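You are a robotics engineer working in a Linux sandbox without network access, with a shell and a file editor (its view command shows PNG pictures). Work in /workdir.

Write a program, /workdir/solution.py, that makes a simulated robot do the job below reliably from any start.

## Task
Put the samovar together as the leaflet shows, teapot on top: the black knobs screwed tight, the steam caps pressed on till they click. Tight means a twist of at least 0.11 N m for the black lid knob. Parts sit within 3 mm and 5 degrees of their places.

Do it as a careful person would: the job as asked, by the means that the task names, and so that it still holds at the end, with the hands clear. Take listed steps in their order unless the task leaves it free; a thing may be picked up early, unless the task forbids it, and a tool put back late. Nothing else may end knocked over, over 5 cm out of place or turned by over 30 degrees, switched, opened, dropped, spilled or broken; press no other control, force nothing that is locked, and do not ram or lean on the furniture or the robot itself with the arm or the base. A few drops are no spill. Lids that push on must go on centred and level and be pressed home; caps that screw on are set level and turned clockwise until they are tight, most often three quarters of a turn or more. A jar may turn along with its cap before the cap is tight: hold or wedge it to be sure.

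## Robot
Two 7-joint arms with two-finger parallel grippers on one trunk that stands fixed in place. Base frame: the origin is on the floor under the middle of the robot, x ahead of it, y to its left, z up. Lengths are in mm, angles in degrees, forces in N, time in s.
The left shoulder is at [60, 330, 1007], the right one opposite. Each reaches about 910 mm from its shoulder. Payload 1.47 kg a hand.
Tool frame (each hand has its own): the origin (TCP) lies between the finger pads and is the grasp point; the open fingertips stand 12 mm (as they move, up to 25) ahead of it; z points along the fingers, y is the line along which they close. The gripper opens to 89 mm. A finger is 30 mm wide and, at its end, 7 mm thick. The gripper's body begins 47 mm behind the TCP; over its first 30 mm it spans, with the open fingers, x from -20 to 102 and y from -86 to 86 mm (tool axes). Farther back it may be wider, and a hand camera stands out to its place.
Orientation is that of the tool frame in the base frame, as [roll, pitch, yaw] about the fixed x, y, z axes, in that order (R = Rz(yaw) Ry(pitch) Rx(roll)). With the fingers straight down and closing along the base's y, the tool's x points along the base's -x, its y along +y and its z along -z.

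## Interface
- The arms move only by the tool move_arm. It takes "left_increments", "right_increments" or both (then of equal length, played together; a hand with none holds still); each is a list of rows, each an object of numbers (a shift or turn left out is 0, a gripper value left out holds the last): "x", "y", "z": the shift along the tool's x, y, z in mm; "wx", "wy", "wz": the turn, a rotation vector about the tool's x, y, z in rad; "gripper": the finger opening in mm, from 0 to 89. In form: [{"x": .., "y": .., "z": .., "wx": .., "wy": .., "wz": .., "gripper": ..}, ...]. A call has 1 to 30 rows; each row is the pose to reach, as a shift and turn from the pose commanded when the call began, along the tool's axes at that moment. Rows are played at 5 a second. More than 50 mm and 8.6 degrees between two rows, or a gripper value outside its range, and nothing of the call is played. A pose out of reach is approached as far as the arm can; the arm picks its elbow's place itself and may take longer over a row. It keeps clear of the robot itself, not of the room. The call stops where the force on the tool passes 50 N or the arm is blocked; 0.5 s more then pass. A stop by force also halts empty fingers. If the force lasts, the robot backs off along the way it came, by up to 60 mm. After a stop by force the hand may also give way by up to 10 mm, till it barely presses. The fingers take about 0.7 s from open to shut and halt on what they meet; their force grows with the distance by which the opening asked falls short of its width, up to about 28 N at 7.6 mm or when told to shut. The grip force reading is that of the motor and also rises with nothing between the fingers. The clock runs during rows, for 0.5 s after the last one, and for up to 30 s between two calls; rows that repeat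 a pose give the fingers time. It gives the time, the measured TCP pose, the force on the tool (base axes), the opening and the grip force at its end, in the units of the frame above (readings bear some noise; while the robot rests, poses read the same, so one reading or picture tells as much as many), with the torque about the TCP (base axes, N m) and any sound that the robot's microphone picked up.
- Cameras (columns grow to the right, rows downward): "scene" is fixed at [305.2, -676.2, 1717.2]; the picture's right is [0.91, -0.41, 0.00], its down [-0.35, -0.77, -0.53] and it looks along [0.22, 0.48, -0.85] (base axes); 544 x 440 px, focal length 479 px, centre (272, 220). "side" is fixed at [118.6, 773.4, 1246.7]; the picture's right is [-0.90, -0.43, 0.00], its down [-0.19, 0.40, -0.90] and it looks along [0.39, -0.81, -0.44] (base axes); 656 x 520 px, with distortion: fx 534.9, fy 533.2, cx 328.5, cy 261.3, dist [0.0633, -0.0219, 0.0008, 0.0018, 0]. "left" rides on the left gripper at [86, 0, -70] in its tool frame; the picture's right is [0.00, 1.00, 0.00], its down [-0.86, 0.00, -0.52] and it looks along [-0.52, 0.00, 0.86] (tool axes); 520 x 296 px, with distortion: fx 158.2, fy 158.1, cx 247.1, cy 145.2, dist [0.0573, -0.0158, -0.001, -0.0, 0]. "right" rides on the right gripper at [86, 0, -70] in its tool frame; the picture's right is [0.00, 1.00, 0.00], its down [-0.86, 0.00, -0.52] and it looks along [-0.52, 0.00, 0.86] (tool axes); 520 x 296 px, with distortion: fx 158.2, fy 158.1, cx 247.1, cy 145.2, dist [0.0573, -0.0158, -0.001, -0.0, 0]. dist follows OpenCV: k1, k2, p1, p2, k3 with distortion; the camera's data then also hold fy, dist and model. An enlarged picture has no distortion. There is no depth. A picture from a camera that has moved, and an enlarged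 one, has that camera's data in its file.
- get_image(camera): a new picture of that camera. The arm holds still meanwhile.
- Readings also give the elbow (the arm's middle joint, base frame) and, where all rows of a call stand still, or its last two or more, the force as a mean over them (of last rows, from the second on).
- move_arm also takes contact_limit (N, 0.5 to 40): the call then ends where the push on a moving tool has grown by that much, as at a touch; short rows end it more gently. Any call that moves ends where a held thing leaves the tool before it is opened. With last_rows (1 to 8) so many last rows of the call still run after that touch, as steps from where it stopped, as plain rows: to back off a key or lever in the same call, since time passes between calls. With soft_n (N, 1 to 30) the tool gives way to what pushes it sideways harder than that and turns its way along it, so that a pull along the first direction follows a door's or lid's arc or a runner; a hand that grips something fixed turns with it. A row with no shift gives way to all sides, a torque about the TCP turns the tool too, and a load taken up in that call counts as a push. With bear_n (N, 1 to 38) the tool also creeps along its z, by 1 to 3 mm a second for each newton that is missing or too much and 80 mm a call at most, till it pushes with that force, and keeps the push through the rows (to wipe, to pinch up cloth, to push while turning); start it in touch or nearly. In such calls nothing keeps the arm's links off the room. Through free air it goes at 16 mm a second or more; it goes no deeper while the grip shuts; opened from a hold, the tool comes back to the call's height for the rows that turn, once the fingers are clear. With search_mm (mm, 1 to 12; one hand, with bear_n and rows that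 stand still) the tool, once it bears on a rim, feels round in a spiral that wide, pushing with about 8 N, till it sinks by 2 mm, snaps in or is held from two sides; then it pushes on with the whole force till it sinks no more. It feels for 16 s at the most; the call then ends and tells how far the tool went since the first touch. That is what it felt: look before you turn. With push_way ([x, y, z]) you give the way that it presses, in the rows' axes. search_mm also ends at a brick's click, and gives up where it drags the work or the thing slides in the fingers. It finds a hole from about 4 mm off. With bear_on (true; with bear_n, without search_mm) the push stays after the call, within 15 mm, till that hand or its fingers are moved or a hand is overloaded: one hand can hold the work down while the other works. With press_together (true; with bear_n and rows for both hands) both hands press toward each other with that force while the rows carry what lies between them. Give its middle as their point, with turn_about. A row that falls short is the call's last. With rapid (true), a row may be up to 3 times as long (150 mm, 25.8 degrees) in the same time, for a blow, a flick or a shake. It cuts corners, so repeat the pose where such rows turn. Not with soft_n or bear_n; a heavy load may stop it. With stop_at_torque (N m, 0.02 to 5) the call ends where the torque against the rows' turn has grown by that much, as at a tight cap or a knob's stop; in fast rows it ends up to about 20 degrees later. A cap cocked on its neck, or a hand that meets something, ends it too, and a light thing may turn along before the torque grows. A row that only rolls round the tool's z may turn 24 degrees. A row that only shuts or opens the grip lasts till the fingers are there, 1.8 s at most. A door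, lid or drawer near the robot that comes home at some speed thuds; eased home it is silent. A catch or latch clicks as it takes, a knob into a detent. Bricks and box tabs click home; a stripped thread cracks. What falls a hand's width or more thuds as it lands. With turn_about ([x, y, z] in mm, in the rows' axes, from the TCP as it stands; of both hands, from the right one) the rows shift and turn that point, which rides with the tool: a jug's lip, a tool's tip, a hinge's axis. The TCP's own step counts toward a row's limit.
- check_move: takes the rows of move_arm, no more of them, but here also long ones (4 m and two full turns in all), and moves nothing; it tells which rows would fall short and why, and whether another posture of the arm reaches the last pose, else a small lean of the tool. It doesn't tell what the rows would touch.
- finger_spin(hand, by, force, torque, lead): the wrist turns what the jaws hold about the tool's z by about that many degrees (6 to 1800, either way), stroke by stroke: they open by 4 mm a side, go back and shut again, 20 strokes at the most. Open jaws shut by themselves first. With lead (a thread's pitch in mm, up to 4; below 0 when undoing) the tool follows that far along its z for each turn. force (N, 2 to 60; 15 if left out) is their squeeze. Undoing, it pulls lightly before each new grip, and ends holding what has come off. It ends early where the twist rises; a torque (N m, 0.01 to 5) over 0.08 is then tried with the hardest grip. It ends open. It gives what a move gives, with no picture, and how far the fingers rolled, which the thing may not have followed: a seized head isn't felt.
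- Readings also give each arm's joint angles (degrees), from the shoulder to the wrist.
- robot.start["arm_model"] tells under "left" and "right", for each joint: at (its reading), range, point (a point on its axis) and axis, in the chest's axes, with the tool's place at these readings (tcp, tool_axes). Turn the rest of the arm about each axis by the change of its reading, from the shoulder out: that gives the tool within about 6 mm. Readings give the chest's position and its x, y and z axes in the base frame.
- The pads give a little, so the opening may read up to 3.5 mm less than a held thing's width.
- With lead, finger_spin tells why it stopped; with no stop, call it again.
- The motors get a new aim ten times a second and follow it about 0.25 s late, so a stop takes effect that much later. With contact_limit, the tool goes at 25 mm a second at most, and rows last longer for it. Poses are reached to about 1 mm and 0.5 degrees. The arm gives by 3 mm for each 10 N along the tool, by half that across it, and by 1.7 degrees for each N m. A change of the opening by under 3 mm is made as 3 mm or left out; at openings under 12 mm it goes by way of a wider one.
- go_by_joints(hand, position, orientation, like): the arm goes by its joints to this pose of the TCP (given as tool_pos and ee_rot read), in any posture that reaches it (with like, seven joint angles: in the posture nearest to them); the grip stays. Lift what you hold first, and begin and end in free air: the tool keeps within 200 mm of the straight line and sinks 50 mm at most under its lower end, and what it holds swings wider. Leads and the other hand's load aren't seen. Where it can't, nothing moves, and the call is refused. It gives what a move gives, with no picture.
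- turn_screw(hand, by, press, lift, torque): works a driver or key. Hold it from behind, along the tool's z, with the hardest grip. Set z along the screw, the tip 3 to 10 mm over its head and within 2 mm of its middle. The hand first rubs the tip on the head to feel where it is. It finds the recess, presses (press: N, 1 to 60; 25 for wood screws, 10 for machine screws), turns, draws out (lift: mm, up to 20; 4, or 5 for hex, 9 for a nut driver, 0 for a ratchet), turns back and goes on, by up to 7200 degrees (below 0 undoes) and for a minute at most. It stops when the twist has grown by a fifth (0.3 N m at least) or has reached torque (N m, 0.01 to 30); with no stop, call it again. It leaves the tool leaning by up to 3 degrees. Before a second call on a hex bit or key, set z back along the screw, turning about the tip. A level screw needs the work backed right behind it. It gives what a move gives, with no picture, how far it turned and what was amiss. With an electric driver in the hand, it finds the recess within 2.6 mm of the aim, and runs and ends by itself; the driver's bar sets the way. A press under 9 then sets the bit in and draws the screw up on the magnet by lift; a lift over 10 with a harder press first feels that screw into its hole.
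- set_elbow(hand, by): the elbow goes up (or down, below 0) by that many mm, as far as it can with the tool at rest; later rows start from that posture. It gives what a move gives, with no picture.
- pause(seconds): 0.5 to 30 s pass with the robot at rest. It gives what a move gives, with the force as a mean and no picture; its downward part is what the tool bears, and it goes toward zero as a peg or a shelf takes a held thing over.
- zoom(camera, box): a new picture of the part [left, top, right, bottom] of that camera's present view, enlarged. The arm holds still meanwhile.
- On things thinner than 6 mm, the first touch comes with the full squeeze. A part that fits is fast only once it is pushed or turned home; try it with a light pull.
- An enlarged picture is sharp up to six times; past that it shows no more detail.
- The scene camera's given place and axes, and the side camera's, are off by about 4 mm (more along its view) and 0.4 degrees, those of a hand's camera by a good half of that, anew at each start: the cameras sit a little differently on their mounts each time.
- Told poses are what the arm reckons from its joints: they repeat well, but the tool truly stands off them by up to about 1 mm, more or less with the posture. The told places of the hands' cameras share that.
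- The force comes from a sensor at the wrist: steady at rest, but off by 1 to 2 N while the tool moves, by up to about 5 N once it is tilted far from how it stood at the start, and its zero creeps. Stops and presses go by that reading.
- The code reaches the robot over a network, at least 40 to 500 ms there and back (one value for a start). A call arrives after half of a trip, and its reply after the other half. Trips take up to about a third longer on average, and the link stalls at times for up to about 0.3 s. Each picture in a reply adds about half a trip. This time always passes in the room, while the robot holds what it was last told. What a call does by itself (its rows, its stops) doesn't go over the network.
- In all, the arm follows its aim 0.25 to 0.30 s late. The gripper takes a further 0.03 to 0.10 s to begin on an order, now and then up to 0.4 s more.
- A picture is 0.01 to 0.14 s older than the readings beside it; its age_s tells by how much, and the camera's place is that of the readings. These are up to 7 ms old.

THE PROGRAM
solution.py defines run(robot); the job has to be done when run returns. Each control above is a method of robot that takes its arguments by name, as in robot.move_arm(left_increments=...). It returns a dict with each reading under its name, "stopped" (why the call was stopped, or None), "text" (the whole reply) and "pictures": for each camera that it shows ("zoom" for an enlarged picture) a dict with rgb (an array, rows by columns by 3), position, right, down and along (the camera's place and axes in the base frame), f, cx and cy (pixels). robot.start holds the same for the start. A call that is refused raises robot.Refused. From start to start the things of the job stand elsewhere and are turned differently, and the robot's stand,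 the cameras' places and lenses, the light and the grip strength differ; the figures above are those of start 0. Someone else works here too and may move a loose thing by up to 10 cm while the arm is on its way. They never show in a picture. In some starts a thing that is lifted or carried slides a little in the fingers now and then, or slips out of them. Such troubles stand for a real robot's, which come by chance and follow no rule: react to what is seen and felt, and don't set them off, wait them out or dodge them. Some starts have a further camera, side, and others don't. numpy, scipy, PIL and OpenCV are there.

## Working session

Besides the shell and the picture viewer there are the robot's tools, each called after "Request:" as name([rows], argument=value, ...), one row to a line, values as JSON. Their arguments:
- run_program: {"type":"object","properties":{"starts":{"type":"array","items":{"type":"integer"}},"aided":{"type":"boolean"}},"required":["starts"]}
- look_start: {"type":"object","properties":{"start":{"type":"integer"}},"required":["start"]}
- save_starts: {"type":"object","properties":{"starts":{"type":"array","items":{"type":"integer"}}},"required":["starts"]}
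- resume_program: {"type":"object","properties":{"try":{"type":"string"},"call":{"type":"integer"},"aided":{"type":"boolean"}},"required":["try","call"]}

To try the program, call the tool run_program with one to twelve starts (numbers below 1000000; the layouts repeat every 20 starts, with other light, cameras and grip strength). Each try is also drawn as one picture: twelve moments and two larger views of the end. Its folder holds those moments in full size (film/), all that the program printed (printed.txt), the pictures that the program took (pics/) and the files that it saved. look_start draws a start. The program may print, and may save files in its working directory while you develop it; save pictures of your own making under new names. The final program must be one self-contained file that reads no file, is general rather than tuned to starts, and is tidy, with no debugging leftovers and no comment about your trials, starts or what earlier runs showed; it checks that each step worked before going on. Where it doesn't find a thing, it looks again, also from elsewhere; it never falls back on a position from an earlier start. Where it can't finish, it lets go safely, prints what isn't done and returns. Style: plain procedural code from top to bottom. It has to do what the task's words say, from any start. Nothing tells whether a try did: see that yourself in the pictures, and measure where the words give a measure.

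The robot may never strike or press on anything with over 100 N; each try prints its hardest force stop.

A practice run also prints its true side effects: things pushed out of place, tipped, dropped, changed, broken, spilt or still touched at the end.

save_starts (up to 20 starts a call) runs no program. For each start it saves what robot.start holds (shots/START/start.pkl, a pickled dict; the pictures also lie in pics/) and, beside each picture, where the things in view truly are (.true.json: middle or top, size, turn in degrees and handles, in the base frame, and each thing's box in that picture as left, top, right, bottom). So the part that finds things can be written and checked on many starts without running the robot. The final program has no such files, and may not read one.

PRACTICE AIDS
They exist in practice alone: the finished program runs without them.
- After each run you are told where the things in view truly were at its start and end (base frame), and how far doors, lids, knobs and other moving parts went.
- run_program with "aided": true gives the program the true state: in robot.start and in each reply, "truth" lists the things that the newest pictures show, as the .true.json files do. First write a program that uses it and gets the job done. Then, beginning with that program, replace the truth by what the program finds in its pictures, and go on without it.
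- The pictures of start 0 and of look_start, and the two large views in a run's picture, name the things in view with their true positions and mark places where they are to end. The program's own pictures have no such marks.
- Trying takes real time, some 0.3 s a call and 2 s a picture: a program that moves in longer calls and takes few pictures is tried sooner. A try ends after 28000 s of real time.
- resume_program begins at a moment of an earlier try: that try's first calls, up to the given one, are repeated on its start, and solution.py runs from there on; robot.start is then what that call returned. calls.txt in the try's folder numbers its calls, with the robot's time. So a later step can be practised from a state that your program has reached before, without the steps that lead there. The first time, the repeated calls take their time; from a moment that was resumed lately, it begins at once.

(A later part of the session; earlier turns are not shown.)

```bash
cd /workdir && cat dev/a_geo.py dev/b_parts.py
```

```text
from itertools import islice, product
from types import SimpleNamespace

import cv2
import numpy as np
from scipy import ndimage
from scipy.optimize import least_squares
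from scipy.spatial import cKDTree
from scipy.spatial.transform import Rotation


# ---------------------------------------------------------------- poses (4 x 4, mm, degrees)

def shift(x=0.0, y=0.0, z=0.0):
    pose = np.eye(4)
    pose[:3, 3] = x, y, z
    return pose


def turn(x=0.0, y=0.0, z=0.0):
    pose = np.eye(4)
    pose[:3, :3] = Rotation.from_rotvec([x, y, z], degrees=True).as_matrix()
    return pose


def inverse(pose):
    return np.linalg.inv(pose)


def place(pose, points):
    return np.asarray(points, float) @ pose[:3, :3].T + pose[:3, 3]


def moved(pose, step):
    """The pose shifted by step[:3] and turned about its own origin by step[3:], in the outer axes."""
    result = turn(*step[3:]) @ pose
    result[:3, 3] = pose[:3, 3] + step[:3]
    return result


def raised(pose, height):
    return shift(z=height) @ pose


def backed(pose, distance):
    return pose @ shift(z=-distance)


def swung(pose, point, angle):
    """The pose turned about the upright axis through a point."""
    return shift(*point) @ turn(z=angle) @ shift(*-point) @ pose


def difference(start, end):
    """The step that takes start to end."""
    rotation = Rotation.from_matrix(end[:3, :3] @ start[:3, :3].T).as_rotvec(degrees=True)
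    return np.r_[end[:3, 3] - start[:3, 3], rotation]


def wrap(angle, period=360.0):
    return (angle + period / 2) % period - period / 2


def bearing(vector):
    return np.degrees(np.arctan2(vector[1], vector[0]))


def lean(pose):
    return np.degrees(np.arccos(np.clip(pose[2, 2], -1, 1)))


def length(vector):
    return float(np.linalg.norm(vector))


# ---------------------------------------------------------------- solids

GRID = 5


def solid(outline, depth, at, colour):
    """An anticlockwise outline, spun about z (depth None) or drawn out along z over depth."""
    outline = np.array(outline, float)
    corner = outline.min(0) - 1
    size = np.ceil((outline.max(0) + 1 - corner) * GRID).astype(int)
    filled = np.zeros(size[::-1], np.uint8)
    cv2.fillPoly(filled, [np.round(((outline - corner) * GRID - 0.5) * 16).astype(np.int32)], 1, shift=4)
    return {"outline": outline, "depth": depth, "at": np.eye(4) if at is None else at,
            "colour": colour, "corner": corner, "filled": filled > 0}


def lathe(colour, outline, at=None):
    return solid(outline, None, at, colour)


def prism(colour, outline, low, high, at=None):
    return solid(outline, (low, high), at, colour)


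def block(colour, x, y, z, at=None):
    return prism(colour, [(x[0], y[0]), (x[1], y[0]), (x[1], y[1]), (x[0], y[1])], *z, at)


def rods(colour, path, radius):
    result = []
    for start, end in zip(np.array(path[:-1], float), np.array(path[1:], float)):
        span = length(end - start)
        at = shift(*start) @ turn(z=bearing(end - start)) @ turn(y=np.degrees(np.arccos((end - start)[2] / span)))
        result.append(lathe(colour, [(0, 0), (radius, 0), (radius, span), (0, span)], at))
        result[-1]["open ends"] = True
    return result


def posed(solids, pose):
    return [dict(item, at=pose @ item["at"]) for item in solids]


def inside(item, points):
    """Which of the points, given in the solid's own frame, lie in it."""
    if item["depth"] is None:
        first, second, within = np.hypot(points[..., 0], points[..., 1]), points[..., 2], True
    else:
        first, second = points[..., 0], points[..., 1]
        within = (points[..., 2] > item["depth"][0]) & (points[..., 2] < item["depth"][1])
    rows, columns = item["filled"].shape
    column = np.clip((first - item["corner"][0]) * GRID, 0, columns - 1).astype(int)
    row = np.clip((second - item["corner"][1]) * GRID, 0, rows - 1).astype(int)
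    return item["filled"][row, column] & within


def bounds(item):
    low, high = item["outline"].min(0), item["outline"].max(0)
    if item["depth"] is None:
        return np.array([-high[0], -high[0], low[1]]), np.array([high[0], high[0], high[1]])
    return np.r_[low, item["depth"][0]], np.r_[high, item["depth"][1]]


def hidden(solids, points, eye):
    """Which points the solids hide from the eye."""
    result = np.zeros(len(points), bool)
    for item in solids:
        back = inverse(item["at"])
        start = place(back, points)
        way = place(back, eye) - start
        span = np.linalg.norm(way, axis=1)
        way = way / span[:, None] + 1e-9
        low, high = bounds(item)
        enter = np.minimum((low - start) / way, (high - start) / way).max(1).clip(0.7)
        leave = np.minimum(np.maximum((low - start) / way, (high - start) / way).min(1), span)
        rays = np.flatnonzero((leave > enter) & ~result)
        if len(rays):
            steps = np.linspace(0, 1, int((leave - enter)[rays].max() / 0.8) + 2)
            along = enter[rays, None] + (leave - enter)[rays, None] * steps
            result[rays] = inside(item, start[rays, None] + along[..., None] * way[rays, None]).any(1)
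    return result


def stretch(start, end, spacing):
    count = max(1, int(round(length(end - start) / spacing)))
    return start + (end - start) * ((np.arange(count) + 0.5) / count)[:, None]


def ring(radius, height, spacing):
    angles = np.linspace(0, 2 * np.pi, max(8, int(2 * np.pi * radius / spacing)), endpoint=False)
    return np.column_stack([radius * np.cos(angles), radius * np.sin(angles), np.full(len(angles), height)])


def outward(outline):
    sides = np.roll(outline, -1, axis=0) - outline
    return np.column_stack([sides[:, 1], -sides[:, 0]]) / np.linalg.norm(sides, axis=1)[:, None]


def lathe_edges(item, eye, spacing):
    outline, normals = item["outline"], outward(item["outline"])
    for index, (radius, height) in enumerate(outline):
        before, after = normals[index - 1], normals[index]
        if radius > 0 and not item.get("open ends"):
            points = ring(radius, height, spacing)
            radial = points * [1, 1, 0] / radius
            first, second = radial * before[0] + [0, 0, before[1]], radial * after[0] + [0, 0, after[1]]
            facing = [((eye - points) * normal).sum(1) > 0 for normal in (first, second)]
            keep = (facing[0] | facing[1]) if before @ after < 0.82 else (facing[0] ^ facing[1])
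            yield points[keep], np.cross([0, 0, 1], radial)[keep], (first + second)[keep]
        next_radius, next_height = outline[(index + 1) % len(outline)]
        if after[0] > 0.05:
            cosine = (radius - after[1] * (eye[2] - height) / after[0]) / max(length(eye[:2]), 1e-6)
            for side in (1, -1) if abs(cosine) < 1 else ():
                angle = np.arctan2(eye[1], eye[0]) + side * np.arccos(cosine)
                radial = np.array([np.cos(angle), np.sin(angle), 0])
                start, end = radial * radius + [0, 0, height], radial * next_radius + [0, 0, next_height]
                yield stretch(start, end, spacing), end - start, radial * after[0] + [0, 0, after[1]]


def prism_edges(item, spacing):
    outline, normals = item["outline"], outward(item["outline"])
    for index, corner in enumerate(outline):
        start, end = np.r_[corner, item["depth"][0]], np.r_[corner, item["depth"][1]]
        yield stretch(start, end, spacing), end - start, np.r_[normals[index - 1] + normals[index], 0]
        for height, side in zip(item["depth"], (-1, 1)):
            start, end = np.r_[corner, height], np.r_[outline[(index + 1) % len(outline)], height]
            yield stretch(start, end, spacing), end - start, np.r_[normals[index], side]


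def visible_edges(solids, eye, spacing, screens=()):
    """Points on the edges and outlines that the eye sees, and the edges' directions there."""
    points, ways, lifted = [], [], []
    for item in solids:
        spun = item["depth"] is None
        own_eye = place(inverse(item["at"]), eye)
        for spots, way, out in lathe_edges(item, own_eye, spacing) if spun else prism_edges(item, spacing):
            out = out / np.linalg.norm(out, axis=-1, keepdims=True)
            way = way / np.linalg.norm(way, axis=-1, keepdims=True)
            points.append(place(item["at"], spots))
            lifted.append(place(item["at"], spots + 0.4 * out))
            ways.append(np.broadcast_to(way, spots.shape) @ item["at"][:3, :3].T)
    points, ways, lifted = np.vstack(points), np.vstack(ways), np.vstack(lifted)
    seen = ~hidden(list(solids) + list(screens), lifted, eye)
    return points[seen], ways[seen]


def surface(solids, spacing):
    """Points spread over the solids' surfaces."""
    points = []
    for item in solids:
        outline = item["outline"]
        rim = np.vstack([outline] + [stretch(a, b, spacing) for a, b in zip(outline, np.roll(outline, -1, axis=0))])
        if item["depth"] is None:
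            spots = [ring(radius, height, spacing) for radius, height in rim if radius > 0]
        else:
            low, high = item["depth"]
            heights = np.linspace(low, high, int((high - low) / spacing) + 2)
            spots = [np.column_stack([rim, np.full(len(rim), height)]) for height in heights]
        points.append(place(item["at"], np.vstack(spots)))
    return np.vstack(points)


# ---------------------------------------------------------------- the parts; z = 0 is where each stands

ALONG_X = turn(y=90)
UPRIGHT_XZ = turn(x=90)

TAP_AT = shift(-107.9, 0, 0)
STUDS = [shift(0, 48, 0), shift(0, -48, 0)]
VENTS = [shift(48, 0, 0), shift(-48, 0, 0)]

BOILER = [
    lathe("brass", [(0, 36.5), (42, 36.5), (29, 45.5), (29, 58.5), (48, 65), (62.5, 79), (71.3, 99), (72, 120),
                    (70.5, 145), (63.8, 171), (65, 172), (65, 175), (61.3, 175), (60.4, 172), (67, 145), (67, 99),
                    (62, 85), (48, 73), (35, 70), (24.5, 70), (24.5, 100), (28.5, 109.7), (25.9, 109.7), (22.4, 103),
                    (22.4, 70), (0, 70)]),
    lathe("brass", [(0, 67.5), (8, 67.5), (11.9, 71.4), (11.9, 99.4), (8.9, 99.4), (7.3, 97.8), (7.3, 75.2),
                    (0, 75.2)], TAP_AT),
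    *rods("brass", [(-74, 0, 85.5), (-97, 0, 85.5)], 6.9),
    *rods("brass", [(-119, 0, 85.5), (-133, 0, 84.5), (-138.6, 0, 78.3), (-141, 0, 61)], 4.9),
    block("brass", (-54.3, 54.3), (-54.3, 54.3), (32.6, 36.5)),
    block("brass", (-54.3, 54.3), (-54.3, 54.3), (9.5, 12.6)),
    block("brass", (-52.8, -25.9), (-52.8, 52.8), (12.6, 32.6)),
    block("brass", (25.9, 52.8), (-52.8, 52.8), (12.6, 32.6)),
    *[item for x in (44, -44) for y in (44, -44) for item in rods("brass", [(x, y, 0), (x, y, 9.5)], 7)],
    *[item for side in (90, -90) for item in rods("brown", [(-21, side, 149), (21, side, 149)], 7)],
]

SHAPES = {
    "boiler": BOILER,
    "plug": [lathe("brass", [(0, 0), (5.6, 0), (6.9, 1.3), (6.9, 24), (11, 24), (11, 26.8), (5, 29), (0, 29)]),
             prism("black", [(-4.5, 28.6), (4.5, 28.6), (16.6, 37.6), (18, 49.8), (9, 57.8), (-9, 57.8), (-18, 49.8),
                             (-16.6, 37.6)], -4.9, 4.9, UPRIGHT_XZ)],
    "pan": [block("black", (-63.8, 18.4), (-25.3, 25.3), (0, 2.1)),
            block("black", (-63.8, 18.4), (-25.3, -23.4), (2.1, 18.2)),
            block("black", (-63.8, 18.4), (23.4, 25.3), (2.1, 18.2)),
            block("black", (-63.8, -61.5), (-23.4, 23.4), (2.1, 18.2)),
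            block("brass", (18.4, 21.3), (-29.8, 29.8), (0, 18.7)),
            *rods("brass", [(21.3, 0, 9.6), (43.4, 0, 9.6)], 3.7),
            lathe("black", [(0, 43.4), (5.8, 43.4), (8.2, 46.6), (8.2, 61.4), (5.6, 64.3), (0, 64.3)],
                  shift(z=9.6) @ ALONG_X)],
    "tube": [lathe("copper", [(20.6, 0), (21.85, 0), (21.85, 145), (20.6, 145)])],
    "basket": [lathe("black", [(0, 0), (15.8, 0), (18.6, 3), (18.6, 100.2), (21.4, 100.2), (21.4, 112.1),
                               (16.8, 112.1), (16.8, 3), (0, 3)])],
    "lid": [lathe("brass", [(55, 0), (57.4, 0), (57.4, 7), (65.9, 7), (65.9, 9), (48, 10.5), (26.9, 11), (25.9, 30),
                            (22.3, 30), (22.3, 8.3), (55, 7)]),
            *[lathe("steel", [(0, 10), (3, 10), (3, 19.8), (1.9, 21.2), (0, 21.2)], at) for at in STUDS],
            *[lathe("brass", [(0, 10), (4, 10), (4, 17.9), (2.9, 19.1), (0, 19.1)], at) for at in VENTS]],
    "knob": [lathe("black", [(0, 0), (6.9, 0), (6.9, 10.8), (11.5, 13.8), (11.5, 23.8), (8, 26.8), (0, 26.8)])],
    "cap": [lathe("copper", [(0, 0), (8, 0), (8, 11.7), (3.7, 14.8), (0, 14.8)])],
    "crown": [lathe("brass", [(22.3, 0), (25.9, 0), (25.9, 28), (35.7, 35.6), (42.5, 49.9), (38.9, 49.9),
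                              (30.9, 40.9), (30.9, 36), (22.3, 36)])],
    "teapot": [lathe("green", [(0, 0), (28.8, 0), (28.8, 6.2), (37.6, 14.2), (41.2, 24), (41.1, 33), (37, 43.8),
                               (27.5, 52.9), (27.5, 62.9), (25.2, 62.9), (25.2, 49), (0, 49)]),
               *rods("green", [(42, 0, 25), (54.2, 0, 32.7)], 6),
               *rods("green", [(54.2, 0, 32.7), (58.6, 0, 47.1)], 4.9),
               *rods("green", [(58.6, 0, 47.1), (67.6, 0, 57)], 3.7),
               *rods("green", [(-36, 0, 45.6), (-55.9, 0, 49.7), (-63.5, 0, 45.2), (-65.5, 0, 37), (-63.7, 0, 29.6),
                               (-58.6, 0, 25.9), (-43, 0, 22)], 3.8)],
    "strainer": [lathe("steel", [(0, 0), (19, 0), (23.2, 4.9), (23.2, 33.9), (26.45, 33.9), (26.45, 43.9),
                                 (21.8, 43.9), (21, 5), (0, 2)])],
    "teapot lid": [lathe("green", [(0, 0), (19.2, 0), (20.5, 6.8), (26.4, 6.8), (26.4, 8.8), (18, 11), (5.1, 13.5),
                                   (0, 13.5)]),
                   lathe("black", [(0, 13.5), (5.1, 13.5), (7.95, 17.7), (7.95, 26.7), (5, 29.7), (0, 29.7)])],
    "ring": [lathe("brown", [(7, 0), (21, 0), (21, 16), (7, 16)])],
    "leaflet": [prism("paper", [(0, 0), (190, 0), (185, 265)], -210, 210, UPRIGHT_XZ)],
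}

CLOUDS = {name: surface(solids, 12 if name == "leaflet" else 5) for name, solids in SHAPES.items()}
HEIGHTS = {name: cloud[:, 2].max() for name, cloud in CLOUDS.items()}

# A thing looks the same after 1 / symmetry of a turn.
ROUND = 24
SYMMETRY = dict.fromkeys(SHAPES, ROUND) | {"boiler": 1, "pan": 1, "teapot": 1, "leaflet": 1, "plug": 2, "lid": 2}
```

```bash
cd /workdir && cat dev/d_arm.py
```

```text
# ---------------------------------------------------------------- the arms

TABLE_HEIGHT = 740.0
AHEAD, UP = np.array([1.0, 0.0, 0.0]), np.array([0.0, 0.0, 1.0])
UPPER_ARM, FOREARM, WRIST_OFFSET, HAND_LENGTH = 297.7, 351.2, 76.0, 247.0
SHORTEST, LONGEST = 215.0, 638.0
WIDEST = 89.0
EASY_JOINTS = [-50, -25, 0, 115, 0, 88, 0]

cell = SimpleNamespace()


class Trouble(Exception):
    """A step did not go as planned."""


def downward(azimuth, tilt=0.0):
    """The fingers down, the camera toward the azimuth; a positive tilt raises the camera."""
    return turn(z=azimuth) @ turn(x=180) @ turn(y=tilt)


def fingertip(opening):
    return float(np.interp(opening, [0, 15, 30, 50, 70, 89], [24.5, 25.6, 25.2, 23.0, 18.8, 12.4]))


def note(reply):
    for hand, arm in cell.arms.items():
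        arm.pose = shift(*reply[hand + "_tool_pos"])
        arm.pose[:3, :3] = Rotation.from_euler("xyz", reply[hand + "_ee_rot"], degrees=True).as_matrix()
        arm.opening, arm.joints = reply[hand + "_opening"], np.array(reply[hand + "_joint angles"], float)
        arm.force = np.array(reply.get(hand + "_mean force", reply[hand + "_contact_force"]), float)
        arm.torque = np.array(reply[hand + "_torque"], float)
    cell.heard += str(reply.get("heard") or "")
    return reply


def order(control, **arguments):
    try:
        return note(getattr(cell.robot, control)(**arguments))
    except cell.robot.Refused as refusal:
        raise Trouble(f"the robot refused a move: {refusal}") from None


def between(start, end, stride=40.0, angle=8.0):
    step = difference(start, end)
    count = max(1, int(np.ceil(max(length(step[:3]) / stride, length(step[3:]) / angle))))
    return [moved(start, step * (index + 1) / count) for index in range(count)]


def play(arm, corners, stride=40.0, opening=None, **options):
    """Send the tool straight from pose to pose, until something stops it. Gives the last reply."""
    poses = [pose for start, end in zip([arm.aim] + corners, corners) for pose in between(start, end, stride)]
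    for first in range(0, len(poses), 20):
        rows = []
        for pose in poses[first:first + 20]:
            step = difference(np.eye(4), inverse(arm.aim) @ pose)
            rows.append(dict(zip(("x", "y", "z", "wx", "wy", "wz"), np.r_[step[:3], np.radians(step[3:])].tolist())))
            if opening is not None:
                rows[-1]["gripper"] = float(opening)
        reply = order("move_arm", **{arm.hand + "_increments": rows}, **options)
        miss = difference(pose, arm.pose)
        if reply["stopped"] or abs(miss).max() > 15:
            arm.aim = arm.pose
            break
        if "contact_limit" in options:
            arm.aim = pose
        else:
            arm.aim = moved(pose, 0.4 * miss) if abs(miss).max() < 1.2 else arm.pose
    return reply


def glide(arm, *corners, **options):
    """A move through free air."""
    reply = play(arm, [*corners, corners[-1]], **options)
    if not reply["stopped"] and 1.5 < abs(difference(corners[-1], arm.pose)).max() < 15:
        reply = play(arm, [corners[-1]] * 2)
    if reply["stopped"]:
        raise Trouble(reply["stopped"].split(";")[0])
    if abs(difference(corners[-1], arm.pose)).max() > 4:
        arm.shunned.append(corners[-1])
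        raise Trouble(f"the {arm.hand} hand fell short")


def fingers(arm, opening):
    order("move_arm", **{arm.hand + "_increments": [{"gripper": float(min(opening, WIDEST))}]})


# ---------------------------------------------------------------- reach and room

def posture(arm, pose):
    """The wrist's distance from the shoulder, its roll and bend, and places along the wrist and forearm."""
    axis = pose[:3, 2]
    flange = pose[:3, 3] - HAND_LENGTH * axis
    side = flange - arm.shoulder - ((flange - arm.shoulder) @ axis) * axis
    side /= length(side)
    wrist = flange - WRIST_OFFSET * side
    span = length(wrist - arm.shoulder)
    way = (wrist - arm.shoulder) / span
    rise = (UP - way[2] * way) / length(UP - way[2] * way)
    along = (UPPER_ARM ** 2 - FOREARM ** 2 + span ** 2) / (2 * span)
    elbow = arm.shoulder + along * way + np.sqrt(max(UPPER_ARM ** 2 - along ** 2, 0)) * rise
    roll = np.degrees(np.arccos(np.clip(side @ pose[:3, 0], -1, 1)))
    bend = np.degrees(np.arctan2((wrist - elbow) @ side, (wrist - elbow) @ axis))
    return span, roll, bend, np.vstack([flange, np.linspace(wrist, elbow, 8)])


def strain(arm, pose):
    """What a pose costs the arm: nothing in the middle of its range, endless outside it."""
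    span, roll, bend, _ = posture(arm, pose)
    if not SHORTEST <= span <= LONGEST or roll > 163 or bend < 5 or pose[0, 3] < 170:
        return np.inf
    across = -arm.side * pose[1, 3]
    failed = any(length(pose[:3, 3] - other[:3, 3]) < 50 and abs(pose - other)[:3, :3].max() < 0.35
                 for other in arm.shunned)
    return (max(span - 570, 290 - span, 0) / 12 + max(roll - 130, 0) / 6 + max(35 - bend, 0) / 5
            + max(across - 100, 0) / 15 + 30 * failed)


def hand_boxes(opening):
    """The gripper in the tool frame, as boxes (x, y and z from and to) and how far each is rounded out."""
    tip, half = fingertip(opening), opening / 2
    finger = [(-15, 15, half, half + 7, tip - 40, tip, 0),
              (-8, 8, half + 7, half + 12, tip - 40, tip - 9, 0),
              (-18, 18, half + 2, half + 24, tip - 56, tip - 38, 0),
              (-8, 8, 12, min(88, half + 54), -92, tip - 52, 0)]
    body = [(-24, 24, -56, 56, -80, -47, 0), (-38, 38, -45, 45, -155, -80, 0), (-57, -30, -20, 20, -120, -80, 0),
            (38, 85, -20, 20, -130, -90, 0), (93, 93, -12, 12, -85, -85, 20), (0, 0, 0, 0, -255, -190, 45)]
    return np.array(finger + [(a, b, -d, -c, *rest) for a, b, c, d, *rest in finger] + body, float)


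def box_gap(pose, boxes, balls):
    """How far the boxes at a pose are from the nearest of the balls (x, y, z, radius), up to 30 mm."""
    low, high, rounding = boxes[:, 0:6:2], boxes[:, 1:6:2], boxes[:, 6]
    local = (balls[:, :3] - pose[:3, 3]) @ pose[:3, :3]
    near = ((local > low.min(0) - 50) & (local < high.max(0) + 50)).all(1)
    beyond = np.maximum(low - local[near, None], local[near, None] - high)
    gaps = np.linalg.norm(beyond.clip(0), axis=2) + beyond.max(2).clip(None, 0) - rounding - balls[near, 3:]
    return gaps.min(initial=30.0)


def extent(pose, boxes, way):
    """How far along a direction the boxes at a pose reach."""
    local = way @ pose[:3, :3]
    return way @ pose[:3, 3] + (np.maximum(boxes[:, 0:6:2] * local, boxes[:, 1:6:2] * local).sum(1) + boxes[:, 6]).max()


def over_table(point, margin=0.0):
    return bool(((point[:2] > cell.top[0] + margin) & (point[:2] < cell.top[1] - margin)).all())


def table_gap(pose, boxes):
    """How far the boxes are from the table's top and from the wall behind it."""
    return min(-extent(pose, boxes, -UP) - cell.table, cell.top[1, 0] + 15 - extent(pose, boxes, AHEAD))


def part_box(name):
    return np.r_[np.column_stack([CLOUDS[name].min(0), CLOUDS[name].max(0)]).ravel(), 0][None]


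def balls_of(name, pose, radius=0.0):
    return np.column_stack([place(pose, CLOUDS[name]), np.full(len(CLOUDS[name]), radius)])


def others(*without):
    return [thing for thing in cell.things if thing.pose is not None and all(thing is not each for each in without)]


def fitted(name):
    return next(thing for thing in cell.things if thing.name == name and thing.fitted)


def scenery(*without):
    """Small balls all over what stands about; larger ones where its place is known less well."""
    balls = [balls_of(thing.name, thing.pose, 0 if thing.fitted else 6) for thing in others(*without)]
    return np.vstack(balls + [np.zeros((1, 4))])


def arm_gap(arm, pose, opening, balls):
    joints = posture(arm, pose)[3]
    tall = balls[balls[:, 2] > joints[:, 2].min() - 100]
    forearm = np.linalg.norm(tall[:, None, :3] - joints, axis=2).min(initial=200) - 62
    return min(box_gap(pose, hand_boxes(opening), balls), forearm)


def free_gap(arm, pose, opening, balls):
    """How far the arm and its load are from the table and the balls."""
    gaps = [arm_gap(arm, pose, opening, balls), table_gap(pose, hand_boxes(opening))]
    if arm.load:
        box = part_box(arm.load.name)
        gaps += [box_gap(pose @ arm.hold, box, balls), table_gap(pose @ arm.hold, box)]
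        gaps += [] if over_table(pose[:3, 3], 20) else [10]
    return min(gaps)


# ---------------------------------------------------------------- travelling

# Steps aside at the ends of a route: back along the tool, outward, round the shoulder and up.
SIDESTEPS = ((0, 0, 0, 0), (45, 0, 0, 35), (0, -70, 0, 10), (0, 0, 9, 10), (0, 0, -9, 10), (0, 60, 0, 10),
             (60, 0, 0, 0), (0, 0, 3.5, 5), (0, 0, -3.5, 5))


def to_polar(arm, pose):
    """Distance and heading from the shoulder, height, and the tool's spin and lean as seen from there."""
    offset = pose[:3, 3] - arm.shoulder
    local = turn(z=-bearing(offset)) @ pose @ turn(x=180)
    swing = np.cross(UP, local[:3, 2])
    swing *= lean(local) / max(length(swing), 1e-9)
    return np.r_[length(offset[:2]), bearing(offset), pose[2, 3], bearing((turn(*-swing) @ local)[:3, 0]), swing[:2]]


def from_polar(arm, values):
    """The pose for such values, drawn in or pushed out to where the arm reaches."""
    distance, heading, height, spin = values[:4]
    for _ in range(6):
        pose = (shift(*arm.shoulder[:2], height) @ turn(z=heading) @ shift(x=distance) @ turn(*values[4:])
                @ downward(spin))
        span = posture(arm, pose)[0]
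        if SHORTEST <= span <= LONGEST:
            break
        distance += np.clip(span, SHORTEST + 2, LONGEST - 2) - span
    return pose


def routes(arm, goal, sidesteps):
    """Ways to a goal round the shoulder, with a step aside at each end: the low ones first, then higher ones and
    ones nearer the robot."""
    ends = np.array([to_polar(arm, pose) for pose in (arm.pose, goal)])
    aside = np.array([to_polar(arm, backed(pose, back)) + (*step, 0, 0, 0)
                      for pose, (back, *step) in zip((arm.pose, goal), sidesteps)])
    roll = arm.joints[6] * arm.side
    ends[0, 3] = roll + wrap(ends[0, 3] - roll)
    aside[:, 3] = ends[:, 3] + wrap(aside[:, 3] - ends[:, 3])
    lowest = aside[:, 2].min()
    for height in [lowest] + [level for level in cell.table + np.arange(110, 520, 45) if level > lowest + 15]:
        for distance in (np.inf, 480, 340):
            over = [np.r_[end[:2], max(end[2], height), end[3:]] for end in aside]
            near = [np.r_[min(end[0], distance), end[1:]] for end in over]
            corners = [ends[0], aside[0], over[0], *near, over[1], aside[1], ends[1]]
            poses = []
            for start, end in zip(corners, corners[1:]):
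                step = end - start
                far = length([step[0], np.radians(step[1]) * max(start[0], end[0]), step[2]])
                count = int(np.ceil(max(far / 32, length([step[1] + step[3], *step[4:]]) / 7) - 0.01))
                poses += [from_polar(arm, start + step * (index + 1) / count) for index in range(count)]
            yield poses[:-1] + [goal]


def free_route(arm, goal, opening):
    """The first route that keeps well clear of everything, or else the one that keeps clearest."""
    def gap_at(pose):
        key = pose.round(2).tobytes()
        if key not in known:
            known[key] = free_gap(arm, pose, opening, balls) if posture(arm, pose)[0] < LONGEST + 3 else -np.inf
        return known[key]

    balls, known = scenery(arm.load), {}
    wanted = min(25, *(free_gap(arm, end, opening, balls) - 1 for end in (arm.pose, goal)))
    best, best_gap = None, min(wanted, 4) - 3
    for sidesteps in sorted(product(SIDESTEPS, repeat=2), key=lambda pair: sum(map(any, pair))):
        for poses in routes(arm, goal, sidesteps):
            gap = wanted
            for pose in poses[:-1]:
                gap = min(gap, gap_at(pose))
                if gap <= best_gap:
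                    break
            if gap > best_gap:
                best, best_gap = poses, gap
            if gap == wanted:
                return best
        if best_gap >= min(wanted - 2, 9):
            break
    if best is None:
        arm.shunned.append(goal)
        raise Trouble(f"there is no free way for the {arm.hand} hand")
    return best


def travel(arm, goal, opening=None):
    """Bring the tool to a pose; the other arm makes room first."""
    if cell.working and cell.working is not arm:
        park(cell.working)
    cell.working, arm.way_out = arm, None
    glide(arm, *free_route(arm, goal, max(arm.opening, opening or 0)), opening=opening)


def wound(arm):
    return abs(arm.joints[2]) > 40


def unwind(arm):
    """Set the elbow upright again. Tells whether the arm found a way."""
    angles = Rotation.from_matrix(arm.pose[:3, :3]).as_euler("xyz", degrees=True)
    try:
        order("go_by_joints", hand=arm.hand, position=arm.pose[:3, 3].tolist(), orientation=angles.tolist(),
              like=EASY_JOINTS)
    except Trouble:
        return False
    arm.aim = arm.pose
    return True


def park(arm):
    """Take the hand out to the side, with the arm in an easy posture."""
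    for distance, heading in ((380, 50), (440, 40), (400, 60)):
        travel(arm, from_polar(arm, np.array([distance, heading * arm.side, cell.table + 360, 0, 0, 0])))
        if not wound(arm) or unwind(arm):
            break
    cell.working = None
```

```bash
cd /workdir && cat dev/g_plan.py
```

```text
# ---------------------------------------------------------------- choosing a hand and a grip

TILTS = (0, 8, -8, 16, -16, 24, -24, 32, -32, 40)
STEEPEST = 61


def pinch(contact, width, depth, azimuths=(0,), tilts=TILTS, offset=0):
    """Where the pads take a part, how far apart, how much lower they reach, how the hand may stand, and how far
    from their middle they take it."""
    return SimpleNamespace(**locals())


def part(title, *pinches):
    """The last of the pinches also serves to stand the part up when it has fallen over."""
    return SimpleNamespace(**locals())


PARTS = {
    "plug": part("tap plug", pinch((0, 0, 47), 35.7, 12, (90,))),
    "pan": part("ash pan", pinch((54, 0, 9.6), 16.5, 7, (180,), (62,)),
                pinch((-8, 0, 11), 50.6, 7.5, (0, 180), (0, 12, -12, 24))),
    "tube": part("fire tube", pinch((0, 0, 132), 44, 18), pinch((0, 0, 110), 44, 0, tilts=())),
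    "basket": part("charcoal basket", pinch((0, 0, 108), 42.6, 4.5)),
    "lid": part("samovar lid", pinch((0, 0, 23), 52, 9, range(0, 180, 15))),
    "knob": part("lid knob", pinch((0, 0, 19), 23, 8, offset=7)),
    "cap": part("steam cap", pinch((0, 0, 8), 16, 5.5)),
    "crown": part("teapot crown", pinch((0, 0, 49), 85, 12), pinch((0, 0, 12), 52, 0, tilts=())),
    "teapot": part("teapot", pinch((0, 0, 59), 55, 5, range(0, 360, 15))),
    "strainer": part("tea strainer", pinch((0, 0, 40), 53, 4.5)),
    "teapot lid": part("teapot lid", pinch((0, 0, 22), 16, 7.5), pinch((0, 0, 8), 53, 0, tilts=())),
}


def alike(name, pose):
    """The poses in which a part looks as it does at this one."""
    count = SYMMETRY[name]
    return [pose @ turn(z=index * 360 / count) for index in range(count)]


def make_grip(spot, pose, back, rise):
    """The tool's pose in a part's frame: at the part, drawn back from it, and raised to look at it."""
    near = backed(pose, back)
    over = raised(near, max(rise - place(near, [0, 0, fingertip(spot.width)])[2], 0)) if rise else backed(near, 20)
    return SimpleNamespace(pose=pose, near=near, over=over, contact=np.array(spot.contact, float), width=spot.width,
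                           wide=min(spot.width + 16, WIDEST), slack=min(spot.width + 7, WIDEST))


def keeps_off(name, grip):
    """Whether only the pads touch the part."""
    return all(box_gap(grip.pose, hand_boxes(grip.width + slack), balls_of(name, np.eye(4))) > gap
               for slack, gap in ((6, 1.5), (16, 3)))


def grips(name):
    """The ways to hold an upright part, each with its cost."""
    for spot in PARTS[name].pinches:
        for tilt, azimuth in product(spot.tilts, spot.azimuths):
            sine, cosine = abs(np.sin(np.radians(tilt))), np.cos(np.radians(tilt))
            inward = min(15, spot.depth / max(2 * sine, 1e-6))
            along, overlap = np.sign(tilt) * (15 - inward) or spot.offset, (spot.depth - inward * sine) / cosine
            pose = shift(*spot.contact) @ downward(azimuth, tilt) @ shift(along, 0, overlap - fingertip(spot.width))
            grip = make_grip(spot, pose, spot.depth + 14, HEIGHTS[name] + 22)
            if keeps_off(name, grip):
                yield abs(tilt) / 5, grip


def slanted_grips(name, tilt, roll=0):
    """The ways to hold a fallen part with the tool at an angle to its axis, each with its cost."""
    spot = PARTS[name].pinches[-1]
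    for azimuth, along, overlap in product(spot.azimuths, (0, 5, 10, -5, -10), (12, 7, 4, 2.5)):
        pose = shift(*spot.contact) @ downward(azimuth, tilt) @ turn(z=roll)
        grip = make_grip(spot, pose @ shift(-along, 0, overlap - fingertip(spot.width)), spot.width / 2 + 26, None)
        if keeps_off(name, grip):
            yield abs(along) / 3 + 24 / overlap, grip


def drawn_out(goal, pose, distance):
    return shift(*(goal.way * distance)) @ pose


def peeking(goal, tool):
    """The tool moved on past a goal, so that its camera sees that behind a wide load."""
    return shift(*(-goal.peek * tool[:2, 0] / length(tool[:2, 0]))) @ tool


def crowding(arm, poses, opening, balls):
    """What it costs to have the hand so near to other things."""
    if min(table_gap(pose, hand_boxes(opening)) for pose in poses) < 1:
        return np.inf
    gap = 14
    for pose in poses:
        gap = min(gap, arm_gap(arm, pose, opening, balls))
        if gap < 1:
            return np.inf
    return (14 - gap) ** 2 / 8


def start_stations(pose, grip):
    return [pose @ grip.pose, pose @ grip.near, pose @ grip.over, raised(pose @ grip.pose, 30)]


def end_stations(goal, pose, grip):
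    way_in = [drawn_out(goal, pose, distance) @ grip.pose for distance in np.linspace(0, goal.entry + 15, 3)]
    return way_in + [pose @ grip.near, backed(pose @ grip.near, 25), peeking(goal, way_in[-1])]


def best_start(arm, name, standing, grip, balls):
    """The cheapest way to take a thing with a grip: its cost, and the thing's pose as the grip sees it."""
    options = [(max(strain(arm, tool) for tool in start_stations(pose, grip)), pose)
               for pose in alike(name, standing)]
    return cheapest(options, lambda pose: (crowding(arm, start_stations(pose, grip), grip.wide, balls), pose))


def best_end(arm, name, goal, poses, grip, balls):
    """Of a part's poses at a goal the cheapest to bring it to with a grip, after its cost."""
    def cost(pose):
        astray = 0 if goal.side is None else abs(wrap(bearing((pose @ grip.pose)[:3, 0]) - goal.side))
        return max(strain(arm, tool) for tool in end_stations(goal, pose, grip)) + (astray / 12) ** 2

    def room(pose):
        if box_gap(drawn_out(goal, pose, goal.entry + 15), part_box(name), balls) < 5:
            return np.inf, pose
        return crowding(arm, end_stations(goal, pose, grip), grip.slack, balls), pose

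    return cheapest([(cost(pose), pose) for pose in poses], room)


def ways_home(name, goal, balls):
    """The hands and grips that can bring a part to a goal, each with its cost and the part's pose there."""
    ways = []
    for cost, grip in grips(name):
        for arm in cell.arms.values():
            more, end = best_end(arm, name, goal, alike(name, goal.pose), grip, balls)
            if end is not None:
                ways.append((cost + more, SimpleNamespace(arm=arm, grip=grip, goal=goal, end=end)))
    return ways


def best_move(thing, pose, ways, balls):
    """The best of those ways for a thing that stands at a pose, or None."""
    def rate(way):
        cost, start = best_start(way.arm, thing.name, pose, way.grip, balls)
        return cost, SimpleNamespace(thing=thing, start=start, **vars(way))

    return cheapest(ways, rate)[1]


def spot_goal(pose, side=None):
    return SimpleNamespace(host=None, pose=pose, entry=0, way=UP, side=side, peek=0)


def free_spots(thing, facing, near, balls):
    """Poses on the table, turned like facing, with room round them; those next to a point come first."""
    low = balls[balls[:, 2] < cell.table + HEIGHTS[thing.name] + 60]
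    taken = cKDTree(low[:, :2])
    grid = np.stack(np.meshgrid(np.arange(-300, 301, 20), np.arange(-400, 401, 20)), -1).reshape(-1, 2)
    tried = []
    for spot in near[:2] + grid[np.argsort(np.linalg.norm(grid, axis=1))]:
        pose = shift(*spot, cell.table) @ turn(z=bearing(facing[:3, 0]))
        foot = place(pose, CLOUDS[thing.name][::7])[:, :2]
        if (all(length(spot - other) > 25 for other in tried) and over_table(spot, 45)
                and taken.query(foot)[0].min() > 24 and taken.query(spot)[0] > 30):
            tried.append(spot)
            yield pose


def moves_home(thing, goal, balls):
    """The move that takes a thing to its goal, or two with a stop on the table between them, or none."""
    ways = ways_home(thing.name, goal, balls)
    direct = best_move(thing, thing.pose, ways, balls)
    if direct or not ways:
        return [direct] if direct else []
    for spot in islice(free_spots(thing, goal.pose, drawn_out(goal, goal.pose, goal.entry + 30)[:3, 3], balls), 40):
        second = best_move(thing, spot, ways, balls)
        first = second and best_move(thing, thing.pose, ways_home(thing.name, spot_goal(spot), balls), balls)
        if first:
            return [first, second]
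    return []


def room_left(moves, balls):
    """How far the balls are from the hands and their loads at the ends of such moves."""
    gaps = []
    for move in moves:
        tools = start_stations(move.start, move.grip) + end_stations(move.goal, move.end, move.grip)
        gaps += [arm_gap(move.arm, tool, move.grip.wide, balls) for tool in tools]
        gaps += [box_gap(tool @ inverse(move.grip.pose), part_box(move.thing.name), balls) for tool in tools[4:7]]
    return min(gaps)


def turning_move(arm, thing, grip, tilt, across, balls):
    """A move that takes a fallen part with a grip and puts it down with the tool at a tilt, after its cost."""
    cost, start = best_start(arm, thing.name, thing.pose, grip, balls)
    if start is None:
        return np.inf, None
    heading, poses, balls = bearing(start[:3, 3] - arm.shoulder), [], scenery(thing)
    handy = place(shift(*arm.shoulder) @ turn(z=heading), (430, 0, 0))
    for spot, azimuth in product(islice(free_spots(thing, np.eye(4), handy, balls), 30), range(0, 360, 30)):
        pose = downward(azimuth, tilt) @ inverse(grip.pose)
        pose = resting(thing.name, spot @ shift(*-place(pose, CLOUDS[thing.name].mean(0))) @ pose)
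        drop = max(2 - table_gap(pose @ grip.pose, hand_boxes(grip.slack)), 0)
        if drop < 14:
            poses.append(raised(pose, drop))
    goal = spot_goal(None, heading + 90 if across else None)
    more, end = best_end(arm, thing.name, goal, poses, grip, balls)
    if end is None:
        return np.inf, None
    drop = end[2, 3] - resting(thing.name, end)[2, 3]
    return cost + more + drop, SimpleNamespace(arm=arm, thing=thing, grip=grip, goal=goal, start=start, end=end)


def tipping_angle(name):
    """How far a part can lean and still fall back on its foot."""
    cloud = CLOUDS[name] - CLOUDS[name].mean(0)
    heights = [-place(turn(x=angle), cloud)[:, 2].min() for angle in range(100)]
    return int(np.argmax(np.diff(heights, append=0) < 0))


def righting(thing, balls):
    """The move that stands a fallen part up, else one that lays it on its side or in a handier place, or none."""
    slope, steady, options = lean(thing.pose), 0.6 * tipping_angle(thing.name), []
    for tilt in slope + np.array([-34, -29, -22, -12, 0, 15]):
        left = max(tilt - STEEPEST, 0)
        if left < steady or slope > 120:
            penalty = 12 * left / steady if left < steady else 40 + abs(left - 90) / 3
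            options += [(penalty + cost, (grip, tilt - left, False)) for cost, grip in slanted_grips(thing.name, tilt)]
    for tilt, roll in product((0, 15, -15, 30, -30, 45, -45), (0, 180)):
        options += [(90 + abs(tilt) / 3 + cost, (grip, tilt if roll == 0 else -tilt, True))
                    for cost, grip in slanted_grips(thing.name, slope + tilt, roll)]
    options = [(cost, (arm, thing, *choice, balls)) for cost, choice in options for arm in cell.arms.values()]
    move = cheapest(options, lambda arguments: turning_move(*arguments))[1]
    return [move] if move else []


def move_aside(thing, moves):
    """The move that takes a thing out of the way of those moves, or none."""
    balls = scenery(thing)
    if lean(thing.pose) > 10:
        return righting(thing, balls)
    spots = (spot for spot in free_spots(thing, thing.pose, thing.pose[:3, 3], balls)
             if room_left(moves, balls_of(thing.name, spot)) > 28)
    for spot in islice(spots, 12):
        move = best_move(thing, thing.pose, ways_home(thing.name, spot_goal(spot), balls), balls)
        if move:
            return [move]
    return []


def next_move(thing, goal):
    """What to move now so that a thing gets to its goal: itself, or another part that is in the way."""
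    def plan(*ignored):
        balls = scenery(thing, *ignored)
        return righting(thing, balls) if lean(thing.pose) > 10 else moves_home(thing, goal, balls)

    moves = plan()
    if moves:
        return moves[0]
    movable = [other for other in others(thing) if other.name in PARTS and not other.fitted]
    moves = plan(*movable)
    gaps = [room_left(moves, balls_of(other.name, other.pose, 6)) if moves else np.inf for other in movable]
    for index in np.argsort(gaps):
        aside = gaps[index] < 20 and move_aside(movable[index], moves)
        if aside:
            return aside[0]
    raise Trouble("no hand can take it as it lies and bring it to its place")
```

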